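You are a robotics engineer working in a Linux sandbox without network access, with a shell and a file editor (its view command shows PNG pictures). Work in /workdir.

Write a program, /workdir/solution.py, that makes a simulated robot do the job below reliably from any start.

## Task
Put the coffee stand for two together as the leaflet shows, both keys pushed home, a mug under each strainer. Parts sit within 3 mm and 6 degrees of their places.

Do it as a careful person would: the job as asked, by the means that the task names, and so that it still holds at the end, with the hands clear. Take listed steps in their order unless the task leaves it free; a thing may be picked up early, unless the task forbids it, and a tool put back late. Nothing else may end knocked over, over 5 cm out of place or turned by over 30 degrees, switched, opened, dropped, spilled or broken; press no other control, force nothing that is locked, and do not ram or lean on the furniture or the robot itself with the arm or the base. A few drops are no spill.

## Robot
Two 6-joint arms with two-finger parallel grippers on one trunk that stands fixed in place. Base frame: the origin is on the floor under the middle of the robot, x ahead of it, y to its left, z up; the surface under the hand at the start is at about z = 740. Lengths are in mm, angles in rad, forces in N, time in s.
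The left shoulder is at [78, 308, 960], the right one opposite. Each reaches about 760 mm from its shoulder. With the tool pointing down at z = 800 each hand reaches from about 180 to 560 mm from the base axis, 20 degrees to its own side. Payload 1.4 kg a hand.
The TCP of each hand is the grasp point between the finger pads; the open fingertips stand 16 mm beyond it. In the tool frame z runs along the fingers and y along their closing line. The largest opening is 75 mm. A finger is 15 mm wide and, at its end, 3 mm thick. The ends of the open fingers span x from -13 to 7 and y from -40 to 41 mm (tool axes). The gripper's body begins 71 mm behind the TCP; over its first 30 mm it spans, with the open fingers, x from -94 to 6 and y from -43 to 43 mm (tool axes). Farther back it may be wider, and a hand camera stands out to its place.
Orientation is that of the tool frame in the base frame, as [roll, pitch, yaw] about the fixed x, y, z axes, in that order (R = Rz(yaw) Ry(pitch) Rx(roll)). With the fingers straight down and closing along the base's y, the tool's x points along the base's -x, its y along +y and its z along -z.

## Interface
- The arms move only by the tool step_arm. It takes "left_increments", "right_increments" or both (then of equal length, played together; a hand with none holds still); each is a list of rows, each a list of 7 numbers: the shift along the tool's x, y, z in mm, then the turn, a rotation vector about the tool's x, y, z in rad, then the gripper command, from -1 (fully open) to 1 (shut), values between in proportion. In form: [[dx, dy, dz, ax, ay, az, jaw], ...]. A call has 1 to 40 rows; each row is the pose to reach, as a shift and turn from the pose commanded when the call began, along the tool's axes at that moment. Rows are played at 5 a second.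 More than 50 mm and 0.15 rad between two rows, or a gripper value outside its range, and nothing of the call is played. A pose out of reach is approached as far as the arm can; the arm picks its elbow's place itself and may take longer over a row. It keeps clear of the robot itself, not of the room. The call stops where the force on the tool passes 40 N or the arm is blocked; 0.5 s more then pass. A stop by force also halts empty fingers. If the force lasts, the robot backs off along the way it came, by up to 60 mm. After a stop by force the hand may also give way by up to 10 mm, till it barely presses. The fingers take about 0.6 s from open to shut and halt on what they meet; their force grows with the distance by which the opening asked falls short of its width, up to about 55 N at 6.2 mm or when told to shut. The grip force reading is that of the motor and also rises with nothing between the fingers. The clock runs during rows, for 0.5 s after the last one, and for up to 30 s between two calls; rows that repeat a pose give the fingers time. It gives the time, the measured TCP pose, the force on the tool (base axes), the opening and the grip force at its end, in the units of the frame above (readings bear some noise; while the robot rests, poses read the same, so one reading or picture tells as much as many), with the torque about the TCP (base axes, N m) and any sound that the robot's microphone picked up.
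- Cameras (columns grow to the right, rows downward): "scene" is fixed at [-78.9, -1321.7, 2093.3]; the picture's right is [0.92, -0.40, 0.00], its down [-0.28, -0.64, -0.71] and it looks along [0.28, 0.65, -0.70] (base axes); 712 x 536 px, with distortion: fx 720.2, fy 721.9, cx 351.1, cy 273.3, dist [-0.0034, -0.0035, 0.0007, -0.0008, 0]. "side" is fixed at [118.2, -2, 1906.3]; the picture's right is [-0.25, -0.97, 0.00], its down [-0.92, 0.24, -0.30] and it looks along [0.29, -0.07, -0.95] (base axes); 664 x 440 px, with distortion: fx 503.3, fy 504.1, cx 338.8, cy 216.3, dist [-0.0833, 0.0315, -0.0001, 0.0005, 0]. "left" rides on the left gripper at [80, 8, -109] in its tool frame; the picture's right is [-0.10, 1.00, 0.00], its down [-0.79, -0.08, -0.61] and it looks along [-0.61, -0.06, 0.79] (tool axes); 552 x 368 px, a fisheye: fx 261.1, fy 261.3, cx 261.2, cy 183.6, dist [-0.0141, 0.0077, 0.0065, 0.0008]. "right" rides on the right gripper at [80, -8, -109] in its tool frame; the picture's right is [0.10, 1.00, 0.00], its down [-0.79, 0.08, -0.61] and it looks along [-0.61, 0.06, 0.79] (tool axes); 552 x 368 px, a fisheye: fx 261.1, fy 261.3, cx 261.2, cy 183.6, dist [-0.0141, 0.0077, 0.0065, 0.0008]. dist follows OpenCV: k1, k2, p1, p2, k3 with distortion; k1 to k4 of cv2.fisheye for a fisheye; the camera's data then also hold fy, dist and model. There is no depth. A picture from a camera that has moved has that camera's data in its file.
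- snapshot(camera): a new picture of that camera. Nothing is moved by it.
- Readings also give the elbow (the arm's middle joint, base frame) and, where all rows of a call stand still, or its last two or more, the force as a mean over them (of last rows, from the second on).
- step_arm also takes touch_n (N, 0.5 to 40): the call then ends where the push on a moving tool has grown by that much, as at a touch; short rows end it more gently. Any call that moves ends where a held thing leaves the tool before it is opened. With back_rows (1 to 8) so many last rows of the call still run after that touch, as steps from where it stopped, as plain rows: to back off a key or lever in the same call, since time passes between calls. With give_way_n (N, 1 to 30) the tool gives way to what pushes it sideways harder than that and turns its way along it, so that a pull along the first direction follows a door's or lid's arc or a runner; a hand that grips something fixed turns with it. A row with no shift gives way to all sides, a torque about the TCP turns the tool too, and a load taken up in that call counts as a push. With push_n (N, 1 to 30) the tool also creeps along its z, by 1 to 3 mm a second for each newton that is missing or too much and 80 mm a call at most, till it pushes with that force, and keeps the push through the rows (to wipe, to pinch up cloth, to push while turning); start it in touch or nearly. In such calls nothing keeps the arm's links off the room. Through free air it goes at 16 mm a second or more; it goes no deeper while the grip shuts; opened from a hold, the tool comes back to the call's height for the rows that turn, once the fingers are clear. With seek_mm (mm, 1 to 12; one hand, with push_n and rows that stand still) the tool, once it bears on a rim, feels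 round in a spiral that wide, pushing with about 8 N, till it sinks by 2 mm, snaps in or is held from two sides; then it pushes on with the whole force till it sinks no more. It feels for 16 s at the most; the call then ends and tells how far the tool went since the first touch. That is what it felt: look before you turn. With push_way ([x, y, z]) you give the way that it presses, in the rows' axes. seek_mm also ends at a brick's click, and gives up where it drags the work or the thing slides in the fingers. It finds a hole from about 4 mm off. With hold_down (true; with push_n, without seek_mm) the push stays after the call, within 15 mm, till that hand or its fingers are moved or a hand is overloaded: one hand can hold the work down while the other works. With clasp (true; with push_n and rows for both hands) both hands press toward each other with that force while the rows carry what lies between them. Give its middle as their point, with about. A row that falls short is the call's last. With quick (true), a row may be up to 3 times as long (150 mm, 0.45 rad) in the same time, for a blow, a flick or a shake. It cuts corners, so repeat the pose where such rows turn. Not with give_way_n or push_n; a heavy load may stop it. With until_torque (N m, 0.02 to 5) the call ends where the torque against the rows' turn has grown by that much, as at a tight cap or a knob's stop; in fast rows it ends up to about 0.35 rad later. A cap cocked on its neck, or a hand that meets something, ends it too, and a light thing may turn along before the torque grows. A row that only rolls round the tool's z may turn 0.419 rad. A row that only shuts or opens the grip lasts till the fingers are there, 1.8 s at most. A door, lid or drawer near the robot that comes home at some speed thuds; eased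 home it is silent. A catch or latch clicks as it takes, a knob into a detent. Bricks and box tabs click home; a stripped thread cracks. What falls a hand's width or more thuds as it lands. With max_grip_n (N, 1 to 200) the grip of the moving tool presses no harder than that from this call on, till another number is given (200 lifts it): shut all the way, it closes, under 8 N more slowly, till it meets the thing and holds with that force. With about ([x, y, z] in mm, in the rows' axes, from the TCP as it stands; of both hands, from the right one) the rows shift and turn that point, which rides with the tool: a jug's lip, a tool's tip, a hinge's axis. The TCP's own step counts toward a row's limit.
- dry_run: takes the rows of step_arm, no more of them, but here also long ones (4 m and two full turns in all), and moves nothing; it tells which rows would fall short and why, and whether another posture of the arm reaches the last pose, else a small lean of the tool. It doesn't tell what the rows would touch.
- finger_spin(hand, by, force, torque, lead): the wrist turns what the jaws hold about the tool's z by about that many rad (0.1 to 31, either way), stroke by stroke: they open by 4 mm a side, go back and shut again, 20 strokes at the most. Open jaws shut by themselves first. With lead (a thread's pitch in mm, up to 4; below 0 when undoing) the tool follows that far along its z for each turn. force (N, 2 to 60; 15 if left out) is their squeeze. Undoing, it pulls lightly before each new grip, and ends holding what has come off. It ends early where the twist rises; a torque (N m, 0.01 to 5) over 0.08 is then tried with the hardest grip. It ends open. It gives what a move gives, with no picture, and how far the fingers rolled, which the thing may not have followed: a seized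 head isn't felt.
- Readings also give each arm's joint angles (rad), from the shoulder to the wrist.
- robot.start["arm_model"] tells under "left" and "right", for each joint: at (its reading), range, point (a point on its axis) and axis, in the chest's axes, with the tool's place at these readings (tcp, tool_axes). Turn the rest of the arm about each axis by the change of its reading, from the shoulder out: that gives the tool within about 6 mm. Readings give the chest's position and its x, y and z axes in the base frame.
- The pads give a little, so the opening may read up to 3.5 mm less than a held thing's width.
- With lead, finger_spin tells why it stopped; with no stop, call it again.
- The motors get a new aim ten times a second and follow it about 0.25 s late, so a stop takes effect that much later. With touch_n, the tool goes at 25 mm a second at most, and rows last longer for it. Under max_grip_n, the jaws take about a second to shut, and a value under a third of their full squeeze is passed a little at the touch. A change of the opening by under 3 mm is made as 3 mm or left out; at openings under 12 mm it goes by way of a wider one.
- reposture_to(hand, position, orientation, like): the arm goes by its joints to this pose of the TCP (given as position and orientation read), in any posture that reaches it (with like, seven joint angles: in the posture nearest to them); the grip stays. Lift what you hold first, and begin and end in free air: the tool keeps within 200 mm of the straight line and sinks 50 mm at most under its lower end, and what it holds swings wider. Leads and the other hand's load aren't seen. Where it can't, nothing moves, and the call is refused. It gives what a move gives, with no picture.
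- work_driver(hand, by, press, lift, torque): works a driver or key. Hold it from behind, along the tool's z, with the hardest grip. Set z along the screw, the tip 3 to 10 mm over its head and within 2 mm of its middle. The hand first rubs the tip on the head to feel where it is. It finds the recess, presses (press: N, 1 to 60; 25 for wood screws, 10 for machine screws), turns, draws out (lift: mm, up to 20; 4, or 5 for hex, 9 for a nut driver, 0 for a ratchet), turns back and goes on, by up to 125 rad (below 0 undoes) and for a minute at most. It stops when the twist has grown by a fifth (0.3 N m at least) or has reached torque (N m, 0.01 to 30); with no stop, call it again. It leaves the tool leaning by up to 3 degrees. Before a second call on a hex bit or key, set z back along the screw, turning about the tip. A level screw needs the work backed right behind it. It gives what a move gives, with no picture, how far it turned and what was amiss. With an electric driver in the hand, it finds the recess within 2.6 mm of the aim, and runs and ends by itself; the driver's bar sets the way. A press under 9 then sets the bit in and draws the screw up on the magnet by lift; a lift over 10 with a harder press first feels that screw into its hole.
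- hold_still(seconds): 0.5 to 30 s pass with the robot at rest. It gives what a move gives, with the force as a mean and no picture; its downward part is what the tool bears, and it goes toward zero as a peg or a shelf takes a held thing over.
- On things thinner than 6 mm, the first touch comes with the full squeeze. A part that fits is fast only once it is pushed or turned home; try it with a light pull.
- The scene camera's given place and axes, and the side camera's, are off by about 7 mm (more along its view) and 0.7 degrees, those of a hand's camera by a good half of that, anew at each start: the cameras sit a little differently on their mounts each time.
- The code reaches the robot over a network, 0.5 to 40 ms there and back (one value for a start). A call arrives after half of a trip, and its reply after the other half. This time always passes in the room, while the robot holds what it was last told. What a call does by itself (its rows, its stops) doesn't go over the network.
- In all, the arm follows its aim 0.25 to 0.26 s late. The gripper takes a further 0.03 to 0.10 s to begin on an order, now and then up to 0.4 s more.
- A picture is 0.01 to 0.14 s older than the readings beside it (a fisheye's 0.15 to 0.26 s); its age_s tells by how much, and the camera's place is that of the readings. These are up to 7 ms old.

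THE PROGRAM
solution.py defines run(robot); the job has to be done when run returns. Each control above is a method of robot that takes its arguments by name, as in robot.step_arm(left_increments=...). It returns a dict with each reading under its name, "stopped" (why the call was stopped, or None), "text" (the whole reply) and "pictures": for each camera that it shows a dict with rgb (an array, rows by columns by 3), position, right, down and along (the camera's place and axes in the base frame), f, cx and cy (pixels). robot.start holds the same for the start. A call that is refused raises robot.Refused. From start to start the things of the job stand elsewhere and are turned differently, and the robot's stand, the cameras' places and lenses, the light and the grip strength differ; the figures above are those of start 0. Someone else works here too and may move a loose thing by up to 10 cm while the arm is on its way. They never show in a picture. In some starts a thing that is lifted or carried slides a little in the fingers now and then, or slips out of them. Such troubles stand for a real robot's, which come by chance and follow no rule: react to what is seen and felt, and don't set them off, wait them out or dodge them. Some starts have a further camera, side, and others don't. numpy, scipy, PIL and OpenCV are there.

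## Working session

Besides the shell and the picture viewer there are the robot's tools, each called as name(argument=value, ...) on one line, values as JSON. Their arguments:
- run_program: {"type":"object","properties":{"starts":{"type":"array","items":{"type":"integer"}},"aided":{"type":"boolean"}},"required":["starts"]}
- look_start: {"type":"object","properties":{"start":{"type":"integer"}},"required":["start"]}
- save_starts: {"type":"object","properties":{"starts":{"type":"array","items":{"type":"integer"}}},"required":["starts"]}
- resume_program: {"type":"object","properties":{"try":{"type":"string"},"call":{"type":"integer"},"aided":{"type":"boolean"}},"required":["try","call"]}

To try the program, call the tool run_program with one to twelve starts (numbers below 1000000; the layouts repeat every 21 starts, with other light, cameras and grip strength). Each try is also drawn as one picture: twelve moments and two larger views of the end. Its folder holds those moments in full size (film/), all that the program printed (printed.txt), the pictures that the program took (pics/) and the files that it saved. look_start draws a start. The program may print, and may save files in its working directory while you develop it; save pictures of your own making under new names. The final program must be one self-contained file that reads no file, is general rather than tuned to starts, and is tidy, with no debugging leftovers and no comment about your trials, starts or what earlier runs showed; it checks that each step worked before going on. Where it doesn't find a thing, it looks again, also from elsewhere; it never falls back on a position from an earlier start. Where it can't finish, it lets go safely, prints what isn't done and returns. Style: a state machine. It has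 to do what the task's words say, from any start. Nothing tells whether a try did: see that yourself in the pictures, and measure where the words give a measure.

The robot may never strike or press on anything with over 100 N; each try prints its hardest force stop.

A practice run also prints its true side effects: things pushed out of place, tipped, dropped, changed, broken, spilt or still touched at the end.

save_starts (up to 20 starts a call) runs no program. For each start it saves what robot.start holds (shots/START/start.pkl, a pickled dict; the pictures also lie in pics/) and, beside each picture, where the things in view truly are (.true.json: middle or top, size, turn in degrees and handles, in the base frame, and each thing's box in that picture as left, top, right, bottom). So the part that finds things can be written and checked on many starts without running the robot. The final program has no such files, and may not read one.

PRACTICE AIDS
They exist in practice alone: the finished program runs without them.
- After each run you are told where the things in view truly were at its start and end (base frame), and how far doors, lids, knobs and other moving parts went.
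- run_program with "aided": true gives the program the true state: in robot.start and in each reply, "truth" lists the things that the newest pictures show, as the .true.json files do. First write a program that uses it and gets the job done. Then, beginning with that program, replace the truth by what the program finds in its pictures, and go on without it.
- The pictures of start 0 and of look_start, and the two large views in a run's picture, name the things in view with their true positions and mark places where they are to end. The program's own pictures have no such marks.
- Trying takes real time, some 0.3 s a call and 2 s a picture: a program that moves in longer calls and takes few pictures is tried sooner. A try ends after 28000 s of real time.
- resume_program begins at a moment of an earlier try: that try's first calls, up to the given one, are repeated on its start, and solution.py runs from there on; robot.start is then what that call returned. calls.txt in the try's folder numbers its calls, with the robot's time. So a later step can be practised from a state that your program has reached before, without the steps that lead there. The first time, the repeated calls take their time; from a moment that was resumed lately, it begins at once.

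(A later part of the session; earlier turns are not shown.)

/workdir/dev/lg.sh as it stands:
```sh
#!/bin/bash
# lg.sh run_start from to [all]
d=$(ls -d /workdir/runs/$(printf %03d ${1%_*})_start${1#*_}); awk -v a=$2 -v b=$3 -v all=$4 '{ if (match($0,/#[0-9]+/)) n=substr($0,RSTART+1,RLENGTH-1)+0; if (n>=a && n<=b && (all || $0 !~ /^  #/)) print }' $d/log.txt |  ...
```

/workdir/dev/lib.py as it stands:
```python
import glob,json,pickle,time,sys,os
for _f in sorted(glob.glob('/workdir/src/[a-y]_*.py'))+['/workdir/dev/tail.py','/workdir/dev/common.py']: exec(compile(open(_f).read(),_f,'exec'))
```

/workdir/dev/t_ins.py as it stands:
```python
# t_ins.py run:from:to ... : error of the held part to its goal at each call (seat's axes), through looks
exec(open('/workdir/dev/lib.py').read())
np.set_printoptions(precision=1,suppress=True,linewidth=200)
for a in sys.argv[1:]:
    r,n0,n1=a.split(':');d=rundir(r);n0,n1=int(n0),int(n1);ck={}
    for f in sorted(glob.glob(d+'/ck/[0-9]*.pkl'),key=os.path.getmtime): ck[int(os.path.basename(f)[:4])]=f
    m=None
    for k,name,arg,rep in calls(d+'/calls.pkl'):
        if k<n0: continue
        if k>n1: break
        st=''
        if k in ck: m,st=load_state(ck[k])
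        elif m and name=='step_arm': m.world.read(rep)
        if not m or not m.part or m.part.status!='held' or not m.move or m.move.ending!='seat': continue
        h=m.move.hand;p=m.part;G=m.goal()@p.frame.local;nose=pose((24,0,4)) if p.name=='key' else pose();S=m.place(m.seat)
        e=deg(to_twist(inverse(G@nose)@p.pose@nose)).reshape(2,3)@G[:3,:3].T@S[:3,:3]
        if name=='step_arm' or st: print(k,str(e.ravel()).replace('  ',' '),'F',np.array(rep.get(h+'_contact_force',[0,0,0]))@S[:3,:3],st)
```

```bash
cd /workdir; export OMP_NUM_THREADS=1; python3 dev/t_ins.py 16_19:645:760 16_16:363:578 16_12:233:445| tr -s ' ' | grep -B1 -E "line_up|release" | grep -v "^--" | cut -c1-100; W=150 dev/lg.sh 16_19 645 760 | grep -A1 "in base" | grep -v "^--" | cut -c1-130 | head -24
```

```text
673 [ 0.8 -0.2 28. -0.1 -0. 0.1] F [-1.1 -0.3 0.6] 
674 [ 1. -0.2 27.8 0.4 -0.6 0.1] F [0. 0. 0.] line_up
705 [-0.7 -0.4 0. 0.1 0.3 -0.1] F [ 0.8 -0.6 1.6] 
707 [-2.5 -0.6 -0. 0.3 0.8 -0.5] F [0. 0. 0.] line_up
739 [-1.8 -0.7 -1. 0. 0.4 -0.1] F [ 0.6 1.2 -0.4] 
741 [-4.3 -0.8 -0.7 -0.2 1. -1.1] F [0. 0. 0.] line_up
391 [ 0.2 -0.9 30.1 0.1 -0.4 0. ] F [ 1.6 0.1 -0.5] 
392 [-0.1 0.8 30.1 0.4 -0.2 -0.3] F [0. 0. 0.] line_up
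424 [-1.7 -2.4 0.8 -0.6 0.3 -0. ] F [1. 1.6 0.6] 
426 [-2.3 -1.9 1.1 -0.7 0.2 -0.5] F [0. 0. 0.] line_up
462 [-0.6 -1.4 1. -0.4 -0.1 0.1] F [1.8 0.8 1.1] 
464 [-0.9 -1.6 1.2 -0.3 -0.2 -0.4] F [0. 0. 0.] line_up
497 [-0.8 -1.8 0.5 -0.4 0.2 0.1] F [-0.8 -0.2 -0.1] 
499 [-1.1 -1.3 1. -0.2 0.2 -0.1] F [0. 0. 0.] line_up
522 [-3.2 -2.1 6.9 -0.5 0.8 -0. ] F [4.6 2.9 5.2] 
523 [-3.2 -2.7 7.8 -0.5 0.8 -0. ] F [ 1.8 1.4 -0.2] line_up
560 [-0.8 -1.2 0.8 -0.3 0.3 0.2] F [-1.9 -0. 0.6] 
562 [-0.5 0. 1.2 -0. 0.1 -0.8] F [0. 0. 0.] release
256 [-0.7 -0.5 31.2 -0.2 0.1 -0.1] F [-0.6 0.5 -1.5] 
257 [-2.7 0. 32.5 -1.5 0.9 -0.5] F [0. 0. 0.] line_up
283 [-0.7 -0.8 1. -0.1 0.1 -0.1] F [0.6 2. 0.1] 
285 [-0.2 -1.6 1.3 -0.4 -0.3 -0.1] F [0. 0. 0.] line_up
320 [-1. -0.4 1.3 -0.1 0.3 -0.1] F [0.7 2. 0.4] 
322 [-0.7 -1.2 1.3 -0. -0. -0.1] F [0. 0. 0.] line_up
356 [-1.2 -1.5 1. -0.3 0.2 0.1] F [-0.6 -0.3 0. ] 
358 [-1.5 -1. 1.3 -0.3 0. 0.1] F [0. 0. 0.] line_up
393 [-1.2 -1. 1. -0.2 0.2 -0.1] F [ 0.4 -0.7 -0. ] 
395 [-0.4 -2. 1.2 -0.4 -0.2 -0.2] F [0. 0. 0.] line_up
428 [-1.4 -1.2 1.2 -0.4 0.2 -0.3] F [-0.5 -0.8 -0.2] 
430 [-1.4 -1.1 1.3 -0.5 -0.2 -0.2] F [0. 0. 0.] release
 dish fitted in base [56.2 0.2 28.4 -0.1 0.3 45.6] sd [0.25 0.24 0.27 0.3 0.27 1.47]
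 TRUTH [56. 1. 36.] yaw -34.0 tilt 0 est-truth [0.2 -0.8 0.4] base [445.0, 0.0] -90.0
 mug loose in base [223.4 -79. 1. -0.3 0.1 -40.4] sd [0.27 0.43 0.19 0.11 0.13 0.22]
 TRUTH [231. -87. 31.] yaw -41.0 tilt 0 est-truth [0.6 1.2 1.] base [445.0, 0.0] -90.0
 mug held in base [223.1 -78.3 25.6 -0.2 1.7 -41.3] sd [0.63 0.57 0.43 0.25 0.25 0.27] off grasp [0.4 -0.1 0.7 -0.4 1.8 -0.8]
 TRUTH [232. -86. 55.] yaw -41.0 tilt 0 est-truth [-0. 0.4 1.3] base [445.0, 0.0] -90.0
 mug held in base [55. 0.7 58.8 0.2 -0.6 -90.3] sd [0.47 0.31 0.33 0.24 0.24 0.26] off grasp [1.3 0.1 -1. -1.1 1.4 -0.9]
 TRUTH [56. -13. 90.] yaw -89.0 tilt 2 est-truth [-1.3 3.2 -0.2] base [445.0, 0.0] -90.0
 mug held in base [55.8 -1. 59.8 -0.1 -0.8 -89.9] sd [0.29 0.31 0.25 0.24 0.21 0.25] off grasp [0.6 0.4 0.5 -0.8 1.1 -0.6]
 TRUTH [56. -13. 90.] yaw -89.0 tilt 2 est-truth [-0.4 1.7 0.9] base [445.0, 0.0] -90.0
 mug held in base [55.4 1.2 51.7 0.7 -0.4 -90.1] sd [0.43 0.28 0.3 0.24 0.23 0.25] off grasp [1.2 0.1 -0.8 -1.3 1.1 -0.5]
 TRUTH [56. -13. 83.] yaw -89.0 tilt 1 est-truth [-1. 3.4 -0.3] base [445.0, 0.0] -90.0
 mug held in base [55.4 1.2 51.7 0.7 -0.4 -90.2] sd [0.43 0.28 0.3 0.24 0.23 0.25] off grasp [1.2 0.1 -0.8 -1.3 1.1 -0.5]
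 TRUTH [56. -13. 83.] yaw -89.0 tilt 1 est-truth [-1. 3.4 -0.3] base [445.0, 0.0] -90.0
 mug held in base [55.4 2.5 32. 0.8 0.4 -90.5] sd [0.54 0.3 0.31 0.26 0.26 0.27] off grasp [2.1 -0. -1.7 -1.7 1.5 -0.7]
 TRUTH [57. -13. 64.] yaw -89.0 tilt 1 est-truth [-1.8 4.4 -1.2] base [445.0, 0.0] -90.0
 mug held in base [55.4 2.5 32. 0.8 0.4 -90.5] sd [0.54 0.3 0.31 0.26 0.26 0.27] off grasp [2.1 -0. -1.7 -1.7 1.5 -0.7]
 TRUTH [57. -13. 64.] yaw -89.0 tilt 1 est-truth [-1.8 4.4 -1.2] base [445.0, 0.0] -90.0
 mug held in base [54.9 -1.1 50.1 -0.8 -0.1 -90.4] sd [0.45 0.29 0.31 0.24 0.24 0.25] off grasp [1.9 0.1 -2.2 -1.7 0.9 -1.2]
 TRUTH [57. -16. 82.] yaw -89.0 tilt 2 est-truth [-2. 4.5 -0.8] base [445.0, 0.0] -90.0
 mug held in base [54.9 -1.1 50.1 -0.8 -0.1 -90.5] sd [0.45 0.29 0.31 0.24 0.24 0.25] off grasp [1.9 0.1 -2.2 -1.7 0.9 -1.2]
 TRUTH [57. -16. 82.] yaw -89.0 tilt 2 est-truth [-2. 4.5 -0.8] base [445.0, 0.0] -90.0
 mug held in base [55.2 4.4 31.3 0.6 0.9 -91.1] sd [0.53 0.31 0.31 0.25 0.28 0.28] off grasp [2.9 0.2 -3.1 -2.1 1.5 -2.]
 TRUTH [57. -12. 63.] yaw -88.0 tilt 1 est-truth [-1.9 5.2 -0.9] base [445.0, 0.0] -90.0
```

```bash
cd /workdir; wc -l src/*; cat src/m_machine.py
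```

```text
   163 src/a_geometry.py
   264 src/b_shapes.py
   130 src/c_belief.py
   275 src/d_view.py
   335 src/e_world.py
   123 src/f_parts.py
   247 src/g_plan.py
   124 src/h_arm.py
   493 src/m_machine.py
  2154 total


# -------------------------------------------------------------------------------------------- state machine

@dataclass(eq=False)
class Seat:
    """A place on the stand, in the frame of the base, with the part that is fitted there and the goes it took."""
    kind: Kind
    local: np.ndarray
    part: Thing = None
    goes: int = 0


class Assembly:
    """The state machine. Each state is a method that does one step, checks it and gives the next state."""
    PATIENCE = 14  # troubles in a row

    def __init__(self, robot):
        self.robot, self.world = robot, World(robot.start)
        self.arms = {hand: Arm(robot, self.world, hand) for hand in HANDS}
        self.seats = [Seat(KINDS[name], local) for name, places in STEPS for local in places]
        self.base, self.leaflet = self.world.add("base", BASE), self.world.add("leaflet", LEAFLET)
        for seat in sorted(self.seats, key=lambda seat: -seat.kind.shape.radius * (seat.kind.name != "strainer")):
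            self.world.add(seat.kind.name, seat.kind.shape)
        self.part = self.move = self.seat = self.watcher = None
        self.avoided, self.readied, self.troubles, self.goes = [], [], 0, 0

    def run(self, state=None):
        state = state or self.survey
        while state:
            try:
                state = self.enter(state)
            except (Trouble, self.robot.Refused) as trouble:
                print("Trouble:", trouble)
                self.troubles += 1
                state = self.recover if self.troubles < self.PATIENCE else self.give_up

    def enter(self, state):
        return state()

    # Seats.

    def open_seats(self, name=None):
        return [seat for seat in self.seats if not seat.part and name in (None, seat.kind.name)]

    def place(self, seat):
        """The pose of a seat, going by the part that bears it."""
        hosts = [other for other in self.seats if other.part and other.kind.name == seat.kind.host]
        if not hosts:
            return self.base.pose @ seat.local
        host = min(hosts, key=lambda other: apart(other.local, seat.local)[0])
        return host.part.pose @ inverse(host.local) @ seat.local

    def misfit(self, part, goal):
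        """How far a part is from a pose, in mm and degrees, leaving out the turns that don't change it."""
        distances, angles = apart(goal @ part.kind.twins, part.pose)
        if len(part.kind.twins) > 2:
            angles = np.degrees(np.arccos([min(1, goal[:3, Z] @ part.pose[:3, Z])]))
        return distances.min(), angles.min()

    # Looking.

    def look(self, camera, fingers=False):
        """Takes a picture, learns from it, and searches it for the things that are missing."""
        world = self.world
        if camera in HANDS and not world.still:
            self.arms[camera].rest()
            world.still = True
        view = View(self.robot.snapshot(camera=camera)["pictures"][camera], world.cameras[camera])
        if fingers:
            world.observe(view, world.limbs[camera].fingers)
        view.fits = world.observe(view, [thing for thing in world.present() if thing.shape.clear])
        for thing, fit in view.fits.items():
            if thing.status == "loose":
                world.judge(view, thing, fit)
        if view.fisheye and self.sees(view, self.part) and self.part.status in ("loose", "held"):
            world.turn_right(view, self.part, 20)
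        world.map_table(view)
        for thing in world.things:
            if thing.status == "missing":
                world.find(view, thing, thing.kind.rests if thing.kind else SAME, 0.42)
        return view

    def sees(self, view, thing):
        return bool(view) and thing in view.fits and view.fits[thing].quality > GOOD_FIT

    def fixed_cameras(self):
        return sorted(set(self.world.cameras) - set(HANDS), reverse=True)

    def scene(self, hand, *ignored):
        limbs = self.world.limbs
        things = [thing for thing in self.world.present() if thing not in ignored and thing is not limbs[hand].held]
        scene = Scene(things, limbs[OTHER[hand]].balls())
        if not self.world.named("rack"):
            scene.floor = TABLE + 125
        return scene

    def park(self, hand):
        side, self.watcher = 1 if hand == "left" else -1, None
        goal = pointing(WAIST[hand] + [140, side * 190, 60], side * 55, 20)
        if apart(self.world.limbs[hand].pose, goal)[0] > 30:
            self.arms[hand].travel(goal, self.scene(hand))

    def watch(self, hand, points, beside=None):
        """Brings a free hand's camera to where it shows some points well, and looks. Gives the view, or None."""
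        arm = self.arms[hand]
        for goal in vantages(self.world, hand, self.scene(hand), points, beside)[:3]:
            try:
                arm.travel(goal, self.scene(hand))
                arm.set_gap(75)
                return self.look(hand)
            except Trouble as trouble:
                print("No view:", trouble)
        return None

    def watch_with_either(self, points, beside=None):
        for hand in sorted(HANDS, key=lambda hand: length(points.mean(0) - WAIST[hand])):
            if not self.world.limbs[hand].held:
                if not self.world.limbs[OTHER[hand]].held:
                    self.park(OTHER[hand])
                view = self.watch(hand, points, beside)
                if view:
                    return view
        return None

    def measure_held(self, share=1.0):
        """Sees how the part sits in the fingers, with the other hand's camera too if that is watching or has to."""
        part, hand = self.part, self.world.holder(self.part).hand
        self.world.loosen(part, share)
        if any([self.sees(self.look(camera), part) for camera in (hand, self.watcher) if camera]):
            return
        self.world.loosen(part, 2.5)
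        view = self.watch(OTHER[hand], part.points, self.world.cameras[hand].pose[:3, 3])
        seen = self.sees(view, part) | self.sees(self.look(hand), part)
        self.park(OTHER[hand])
        if not seen:
            raise Trouble(f"the {part.name} doesn't show well in the fingers")

    # Planning.

    def plan(self, part):
        """Plans a part's next move. One that isn't due yet is only moved if it would be hard to take later."""
        seats = self.open_seats(part.name)
        goals = np.array([self.place(seat) for seat in seats]) @ pose(part.kind.short * unit(part.kind.entry))
        before = list(itertools.takewhile(lambda seat: seat not in seats, self.open_seats()))
        self.part, self.move = part, None
        for leeway in (0, 1):
            scene = Scene([thing for thing in self.world.present() if thing is not part])
            scene.leeway = leeway
            planner, stops = Planner(self.world, part, scene, self.avoided), self.world.stops(part)
            scene.shapes += [(seat.kind.shape, self.place(seat)) for seat in before]
            later = Planner(self.world, part, scene, self.avoided).plan(goals, stops) if before else None
            if later and later.cost < 7 and part.status == "loose":
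                return None
            self.move = planner.plan(goals, stops, stop_first=bool(before))
            if later and part.status == "loose" and not (self.move and self.move.cost < later.cost - 1):
                return None
            if self.move:
                self.seat = seats[apart(goals, self.move.goal)[0].argmin()]
                break
        return self.move

    def tool_for(self, placed):
        """The pose of the tool that puts the held part at a pose."""
        return placed @ inverse(self.part.frame.local)

    def goal(self, back=0.0):
        """The pose of the tool that has the held part so far from where the hand is to leave it in its seat."""
        kind, seat = self.part.kind, self.place(self.seat)
        twin = kind.twins[apart(seat @ kind.twins, self.move.goal)[1].argmin()]
        aside = {"key": shift(z=2.2 + max(0, back - 16) / 2), "strainer": shift(y=-min(5, 0.7 + back / 5))}
        return self.tool_for(seat @ twin @ pose((kind.short + back) * unit(kind.entry)) @ aside.get(kind.name, pose()))

    # Taking and leaving.

    def way_out(self, hand, grasp, placed):
        """The pose from which an open hand comes in for a grasp, or to which it leaves."""
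        tool, scene = placed @ grasp.tools, self.scene(hand, self.part)
        scene.leeway = 1
        cost, chosen = exit_costs(self.world.limbs[hand].linkage, scene, tool[None], grasp[None])
        return tool @ pose(EXITS[chosen[0] if np.isfinite(cost[0]) else grasp.exits.argmax()])

    def close_in(self, hand, grasp, target):
        """Comes up to a grasp on a target, looks at the part once more, and puts the open fingers round it."""
        arm, part = self.arms[hand], self.part
        arm.set_gap(min(grasp.openings, arm.limb.gap + 0.3))
        for _ in range(3):
            expected = target()
            arm.travel(self.way_out(hand, grasp, expected), self.scene(hand))
            arm.set_gap(grasp.openings)
            seen = self.sees(self.look(hand), part)
            distance, angle = apart(expected, target())
            if not seen or part.status == "missing" or distance > 25 or angle > 25:
                raise Trouble(f"the {part.name} isn't where it was")
            if distance < 6 and angle < 6:
                break
        tool, start = target() @ grasp.tools, self.way_out(hand, grasp, target())
        arm.nudge(start)
        arm.glide(between(start, tool, 0.55))
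        arm.settle(between(start, tool, 0.55), 1.5, way=unit((tool - start)[:3, 3]))
        arm.glide(tool, 7)
        arm.settle(tool, 1.2)

    def take(self, hand, grasp):
        limb, part = self.world.limbs[hand], self.part
        self.close_in(hand, grasp, lambda: part.pose)
        self.arms[hand].set_gap(0)
        if not -5 < limb.gap - grasp.widths < 7 or limb.gap < 1:
            self.leave(hand, grasp)
            part.frame.shake(spread((5, 5, 0.5), (1, 1, 8)), part.shape.middle)
            raise Trouble(f"the fingers don't hold the {part.name}")
        self.world.hold(limb, part, grasp)

    def leave(self, hand, grasp):
        """Opens the fingers from a grasp and draws the hand away."""
        arm = self.arms[hand]
        way_out = self.way_out(hand, grasp, arm.limb.pose @ inverse(grasp.tools))
        arm.set_gap(grasp.openings)
        arm.glide(between(arm.limb.pose, way_out, 0.4), 7)
        arm.glide(way_out, 20)

    def let_go(self, status, local, sigmas, parent=None):
        """Leaves the held part, which is then taken to be near a pose."""
        part, limb = self.part, self.world.holder(self.part)
        grasp = replace(limb.grasp, tools=inverse(part.frame.local))
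        limb.unload()
        part.put(status, local, sigmas, parent)
        self.leave(limb.hand, grasp)

    # States.

    def survey(self):
        """Finds the things with the fixed cameras, and relates the hands' cameras to them."""
        for hand in HANDS:
            self.park(hand)
        for camera in self.fixed_cameras():
            self.look(camera)
        middle = np.mean([thing.pose[:3, 3] for thing in self.world.present()] or [(500, 0, TABLE)], 0)
        for hand in HANDS:
            toward = middle - WAIST[hand]
            yaw = np.degrees(np.arctan2(toward[Y], toward[X]))
            for swing, roll in ((0, 0), (-20 * np.sign(yaw), 60 * np.sign(yaw))):
                goal = pose(WAIST[hand]) @ turn(Z, yaw + swing) @ pointing((290, 0, 10), 0, 0, roll)
                self.arms[hand].travel(goal, self.scene(hand))
                self.look(hand, fingers=True)
            self.park(hand)
        return self.locate

    def locate(self):
        """Looks from ever new places until every thing is found and has been seen from near by."""
        world, visited = self.world, [np.zeros(2)]
        for _ in range(40):
            doubtful = [thing for thing in world.things if thing.status == "loose" and not thing.confirmed]
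            missing = [thing for thing in world.things if thing.status == "missing"]
            if set(doubtful) - {self.leaflet}:
                thing = next(thing for thing in doubtful if thing is not self.leaflet)
                thing.looks += 1
                visited.append(thing.pose[:2, 3])
                seen = self.watch_with_either(thing.points)
                thing.confirmed |= thing.status == "loose" and (not seen or thing.looks > 2)
            elif missing:
                world.guess_strainer()
                spots = [hint[:3, 3] for thing in missing for hint in thing.hints]
                spots = [spot for spot in spots if cdist([spot[:2]], visited).min() > 30]
                if not spots:
                    table = PLAN[cv2.erode(world.table, np.ones((25, 25))) > 0]
                    spots = [np.r_[table[cdist(table, visited).min(1).argmax()], TABLE]]
                visited.append(spots[0][:2])
                self.watch_with_either(spots[0][None])
            else:
                if not world.named("rack"):
                    world.add_fixtures()
                return self.choose
        print("Not found:", ", ".join(thing.name for thing in world.things if thing.status == "missing"))
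        return self.give_up

    def choose(self):
        """Picks the next part in the leaflet's order and plans its first move."""
        world = self.world
        for hand in HANDS:
            self.park(hand)
        self.look(self.fixed_cameras()[0])
        if any(thing.status == "missing" or thing.kind and not thing.confirmed for thing in world.things):
            return self.locate
        if not self.open_seats():
            return self.inspect
        name = self.open_seats()[0].kind.name
        for part in world.named("board") + world.named("key") if name == "post" else ():
            if part.status == "loose" and part not in self.readied:
                if self.plan(part):
                    return self.fetch
                self.readied.append(part)
        parts = [part for part in world.named(name) if part.status == "loose"]
        parts.sort(key=lambda part: (part is not self.part, cdist([part.pose[:3, 3]], list(WAIST.values())).min()))
        for part in parts:
            if self.plan(part):
                return self.fetch
        for part in parts:
            part.confirmed, part.looks = False, 0
        self.troubles += 2
        raise Trouble(f"no way to bring a {name} to its place")

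    def fetch(self):
        """Takes the part and lifts it."""
        arm, lift = self.arms[self.move.hand], self.world.lift(self.part)
        self.park(OTHER[arm.hand])
        self.take(arm.hand, self.move.grasp)
        clear = shift(z=lift) @ arm.limb.pose
        arm.glide(clear, 9)
        arm.settle(clear, 5, self.part.frame.local[:3, 3])
        return self.carry

    def carry(self):
        """Sees how the part sits in the fingers, and plans from there."""
        self.measure_held()
        if not self.plan(self.part):
            raise Trouble(f"no way on with the {self.part.name}")
        return {"seat": self.bring, "stop": self.set_down, "hand": self.hand_over}[self.move.ending]

    def set_down(self):
        """Puts the part down at a stop, to take it anew."""
        arm, part, goal = self.arms[self.move.hand], self.part, self.move.goal
        lift = self.world.lift(part)
        self.park(OTHER[arm.hand])
        arm.travel(shift(z=lift + 8) @ self.tool_for(goal), self.scene(arm.hand))
        self.measure_held()
        arm.settle(shift(z=lift) @ self.tool_for(goal), 1.5)
        arm.glide(shift(z=11) @ self.tool_for(goal))
        if arm.press(self.tool_for(goal), np.array([0, 0, -1.0]), part.frame.local[:3, 3]) > 8:
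            arm.glide(shift(z=lift) @ self.tool_for(goal))
            raise Trouble(f"the {part.name} meets something on its way down")
        self.let_go("loose", goal, spread((3, 3, 0.5), (0.5, 0.5, 4)))
        self.look(arm.hand)
        due = part.name == self.open_seats()[0].kind.name
        return self.fetch if due and part.status == "loose" and self.plan(part) else self.choose

    def hand_over(self):
        """Passes the part to the other hand."""
        move, part = self.move, self.part
        giver, taker = self.arms[move.hand], self.arms[OTHER[move.hand]]
        self.park(taker.hand)
        giver.travel(move.goal @ move.grasp.tools, self.scene(giver.hand))
        giver.settle(move.goal @ move.grasp.tools, 3)
        self.measure_held()
        self.take(taker.hand, move.taker)
        self.leave(giver.hand, move.grasp)
        self.park(giver.hand)
        return self.carry

    def bring(self):
        """Brings the part up to its seat, and the other hand's camera to where it shows the two from another side."""
        arm, part = self.arms[self.move.hand], self.part
        entry = length(part.kind.entry)
        self.park(OTHER[arm.hand])
        arm.travel(self.goal(entry + 8), self.scene(arm.hand))
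        arm.settle(self.goal(entry), 2)
        self.measure_held()
        way = -part.pose[:3, :3] @ unit(part.kind.entry)
        nose = part.points[part.points @ way > (part.points @ way).max() - (22 if part.kind.snug else 99)]
        if part.name != "dish":
            if self.watch(OTHER[arm.hand], loft(nose, nose + 0.4 * entry * way), arm.limb.camera.pose[:3, 3]):
                self.watcher = OTHER[arm.hand]
        self.goes = 0
        return self.carry if self.misfit(part, self.place(self.seat))[1] > 45 else self.line_up

    def line_up(self):
        """Holds the part just before the rim of its seat, and measures both again."""
        arm, part = self.arms[self.move.hand], self.part
        before = self.goal(part.kind.engagement + 7)
        arm.glide(before, 8)
        arm.settle(before, 1.8, part.frame.local[:3, 3])
        self.goes += 1
        if self.goes > 6:
            raise Trouble(f"the {part.name} doesn't go into its seat")
        if self.watcher or self.goes > 1:
            self.measure_held(0.4)
        return self.insert

    def insert(self):
        """Presses the part gently into its seat. If it lands on the rim, or askew, it is lined up anew."""
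        arm, part, kind = self.arms[self.move.hand], self.part, self.part.kind
        way = -self.place(self.seat)[:3, :3] @ unit(kind.entry)
        aside = np.cross(way, RANDOM.normal(size=3)) * 0.4 * (kind.snug and self.goes > 2)
        nose = carry(part.frame.local, [-24 * unit(kind.entry) * bool(kind.short)])[0]
        gates, guided = ((kind.engagement,), kind.engagement - 5) if kind.snug else ((kind.engagement, 0), -np.inf)
        if kind.name == "strainer":
            arm.glide(self.goal(14), 6)
        short = arm.press(pose(aside) @ self.goal(), way, nose, gates, guided, 1.5 if kind.short else -5)
        if short > (5 if kind.short else 3):
            self.base.frame.shake(spread((0.5, 0.5, 0), (0, 0, 0.2)))
            return self.line_up
        self.measure_held(0.4)
        distance, angle = self.misfit(part, self.goal() @ part.frame.local)
        tolerance = (6, 6) if kind.snug else (0.9 + 0.3 * self.goes, 2 + 0.5 * self.goes)
        return self.release if distance < tolerance[0] and angle < tolerance[1] else self.line_up

    def release(self):
        """Lets go of the part in its seat."""
        self.seat.goes += 1
        self.let_go("fitted", inverse(self.base.pose) @ self.part.pose, spread(1.5, 2), self.base.frame)
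        self.base.frame.shake(spread((1, 1, 0), (0, 0, 0.4)))
        return self.drive if self.part.kind.short else self.check

    def drive(self):
        """Pushes a key home by pinching its head against the tenon, which leaves the stand where it is."""
        part, seat, options = self.part, self.seat, []
        scene = Scene([thing for thing in self.world.present() if thing is not part])
        scene.leeway = 1
        for hand in HANDS:
            linkage, costs = self.world.limbs[hand].linkage, KEY_PINCHES.costs + 0.5 * (hand != self.move.hand)
            for grasps in (KEY_REACHES, KEY_PINCHES):
                tools = self.place(seat) @ grasps.tools
                costs = costs + np.maximum(posture_costs(linkage, scene, tools, hand_balls(hand, grasps.openings)),
                                           exit_costs(linkage, scene, tools, grasps)[0])
            options.append((costs.min(), hand, costs.argmin()))
        cost, hand, best = min(options)
        if not np.isfinite(cost):
            raise Trouble("no way to push the key home")
        arm, self.move.hand, rise = self.arms[hand], hand, 0
        self.park(OTHER[hand])
        for _ in range(3):
            self.close_in(hand, KEY_REACHES[best], lambda: self.place(seat) @ shift(z=rise))
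            arm.pinch(inverse(KEY_REACHES.tools[best]) @ KEY_PINCHES.tools[best], 26)
            out = arm.limb.gap - 28
            self.leave(hand, replace(KEY_PINCHES[best], openings=max(46, min(75, out + 46))))
            if out > -4:
                part.put("fitted", seat.local @ shift(x=-max(0, out - 1)), spread((2, 0.5, 0.5), 1), self.base.frame)
            if -4 < out < 2:
                break
            rise += 1.5 * np.sign(out)
        return self.check

    def check(self):
        """Measures how the part sits, from more than one side unless its seat guides it, and has it redone if need be."""
        part, seat = self.part, self.seat
        limits = np.array((3.0, 4.0) if part.kind.snug or len(part.kind.twins) > 2 else (2.0, 4.0))
        limits = np.maximum(limits, (2.8, 5.5)) if seat.goes > 2 else limits
        view, sights = self.look(self.move.hand), 0
        for _ in range(3):
            sights += self.sees(view, part)
            if sights >= 2 - part.kind.snug and (self.misfit(part, self.place(seat)) < limits).all():
                break
            view = self.watch_with_either(part.points, view.frame.pose[:3, 3] if view else None)
        if not sights:
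            part.lose(self.place(seat))
            raise Trouble(f"the {part.name} isn't in its seat")
        if not (self.misfit(part, self.place(seat)) < limits).all():
            if part.kind.short and (self.misfit(part, self.place(seat)) < np.array((30, 15))).all():
                self.troubles += 2
                return self.drive if self.troubles < self.PATIENCE else self.give_up
            part.status = "loose"
            raise Trouble(f"the {part.name} sits badly")
        if part.kind.snug:
            part.put("fitted", seat.local, spread(0.5, 0.15), self.base.frame)
        seat.part, self.avoided, self.troubles = part, [], 0
        return self.choose

    def recover(self):
        """After a trouble: goes on with a part that is still in the fingers, or else looks for it anew."""
        part, limb = self.part, self.world.holder(self.part) if self.part else None
        if self.move:
            self.avoided.append((self.move.hand, self.move.grasp.tools))
        if limb and self.arms[limb.hand].grips():
            return self.carry
        if limb:
            limb.unload()
            part.lose(*[self.place(seat) for seat in self.open_seats(part.name)])
        elif part and part.status == "fitted" and not self.seat.part:
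            return self.check
        elif part and part.status == "loose":
            part.confirmed, part.looks = False, 0
        return self.choose if self.world.named("rack") else self.survey

    def inspect(self):
        """Looks the finished stand over from both sides."""
        for seat in self.seats:
            seat.part.frame.shake(spread(0.5, 0.3) if seat.kind.snug else spread((1.5, 1.5, 0.5), (0.7, 0.7, 2)))
        points = loft(*[seat.part.points for seat in self.seats])
        for hand in HANDS:
            self.watch(hand, points)
            self.park(hand)
        for seat in self.seats:
            distance, angle = self.misfit(seat.part, self.place(seat))
            print(f"{seat.kind.name}: {distance:.1f} mm and {angle:.1f} degrees from its place")
        return None

    def give_up(self):
        print("Not done:", ", ".join(seat.kind.name for seat in self.open_seats()))
        return None


def run(robot):
    Assembly(robot).run()
```

```bash
cd /workdir; cat src/h_arm.py
```

```text
# --------------------------------------------------------------------------------------------------- motion

class Trouble(Exception):
    """A step didn't work out."""


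def between(start, end, shares):
    step = to_twist(inverse(start) @ end)
    return start @ from_twist(np.multiply.outer(shares, step))


class Arm:
    """Moves one arm. Its joints are soft, so fine moves are corrected by the readings as they go."""

    def __init__(self, robot, world, hand):
        self.robot, self.world, self.hand, self.limb = robot, world, hand, world.limbs[hand]
        self.aim, self.gap, self.goal = self.limb.reading, self.limb.gap, None

    def send(self, aims, gaps=None):
        """Commands these poses, a row each, and openings with them. Tells whether all were played."""
        gaps = np.full(len(aims), self.gap) if gaps is None else gaps
        rows = np.c_[to_twist(inverse(self.aim) @ aims), np.clip(1 - gaps / 37.5, -1, 1)]
        reply = self.robot.step_arm(**{self.hand + "_increments": rows.tolist()})
        self.world.read(reply)
        played = not reply["stopped"] and "as far as the arm can" not in reply["text"]
        self.aim, self.gap, self.goal = aims[-1] if played else self.limb.reading, gaps[-1], None
        return played

    def play(self, aims):
        played = self.send(aims)
        if self.limb.held and not self.grips():
            raise Trouble(f"the {self.limb.held.name} has left the fingers")
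        if not played:
            raise Trouble(f"the {self.hand} arm was stopped")

    def grips(self):
        return self.limb.gap > self.limb.grasp.widths / 2 - 1

    def rest(self):
        self.play(self.aim[None])

    def set_gap(self, gap):
        if abs(self.gap - gap) > 1.5:
            self.send(np.repeat([self.aim], 3, 0), np.full(3, gap))

    def pinch(self, step, gap):
        """Closes to an opening while the tool makes a step, and then shuts."""
        shares = np.minimum(np.arange(1, 15) / 10, 1)
        gaps = self.gap + shares * (gap - self.gap)
        self.send(between(self.aim, self.aim @ step, shares), gaps * (np.arange(14) < 10))

    def travel(self, goal, scene):
        """Takes the tool through free space to a pose; the closer the quarters, the slower."""
        linkage = self.limb.linkage
        angles, room = linkage.reach(goal)
        found = route(self.limb, scene, angles) if room > 0 else None
        if not found:
            raise Trouble(f"the {self.hand} arm has no free way")
        path, clearance = loft(linkage.true_angles, found[0]), found[1]
        tools = forward(self.hand, path)[0]
        distance, angle = apart(tools[:-1], tools[1:])
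        effort = np.r_[0, np.cumsum(np.maximum(distance / 42, angle / 6.2) / (clearance / 24).clip(0.3, 1))]
        marks = np.linspace(0, effort[-1], int(effort[-1]) + 2)[1:]
        aims = np.array([linkage.reading_at(angles) for angles in np.stack([np.interp(marks, effort, q) for q in path.T], 1)])
        aims = np.concatenate([between(self.aim, self.limb.reading, [0.5]), aims])
        for some in np.array_split(aims, len(aims) // 21 + 1):
            self.play(some)

    def nudge(self, goal, rows=1, gain=0.7):
        """Commands the step from the last goal to a new one near by, and a share of what the tool still lacked."""
        linkage, reading = self.limb.linkage, self.limb.reading
        start = reading if self.goal is None else between(self.goal, reading, gain)
        target = linkage.reading_at(linkage.reach(goal)[0])
        angles = backward(self.hand, self.aim @ inverse(start) @ target)[0]
        aim = forward(self.hand, angles.clip(LOWEST + 0.005, HIGHEST - 0.005))[0]
        distance, angle = apart(self.aim, aim)
        rows = int(max(rows, distance / 15 + 1, angle / 4 + 1))
        self.play(between(self.aim, aim, np.arange(1, rows + 1) / rows))
        self.goal = target

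    def settle(self, goal, within, point=(0, 0, 0), way=np.zeros(3)):
        """Corrects the tool's pose until a point that rides with it is within so many mm, or more along a way."""
        for _ in range(5):
            error = carry(self.limb.pose, [point])[0] - carry(goal, [point])[0]
            if length(error - 0.7 * way * (error @ way)) < within and apart(self.limb.pose, goal)[1] < 0.7 * within:
                break
            self.nudge(goal, 2)

    def glide(self, goal, stride=12):
        """Goes straight to a pose in short steps."""
        start = self.limb.pose
        count = int(apart(start, goal)[0] / stride) + 1
        for step in between(start, goal, np.arange(1, count + 1) / count):
            self.nudge(step)

    def press(self, goal, way, point, gates=(), guided=-np.inf, end=-5):
        """Creeps along a direction through a pose until something holds the tool back, and then eases off.

        Before each gate, a distance from the pose, it waits for a point that rides with the tool to come into line.
        Over the last guided mm the work leads the tool sideways, and the push may be firmer. Gives the distance by
        which the point stopped short.
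        """
        def lack():
            return carry(goal, [point])[0] - carry(self.limb.pose, [point])[0]

        ahead, touching, least, waits = 0, self.aim, lack() @ way, 0
        while ahead < (18 if end < 0 and least < guided else 11) and least > end:
            if least < guided:
                goal = pose(way * (lack() @ way)) @ between(self.limb.pose, pose(-way * (lack() @ way)) @ goal, 0.7)
            short, stride = lack() @ way, 3.5
            if any(-1 < short - gate < 5 for gate in gates):
                stride = 2 * (waits > 6 or ahead > 4 or length(lack() - short * way) < 0.7)
            waits = (waits + (not stride)) * (stride < 3)
            if self.goal is not None:
                self.goal = pose(way * ((self.limb.reading - self.goal)[:3, 3] @ way)) @ self.goal
            self.nudge(pose(way * (stride - short)) @ goal, gain=0.5)
            moved, least = least - lack() @ way, min(least, lack() @ way)
            ahead = max(0, ahead + stride - 2.5 * max(moved, 0))
            if ahead < 4.2:
                touching = self.aim
        self.play(between(self.aim, touching, [0.5, 1]))
        return least
```

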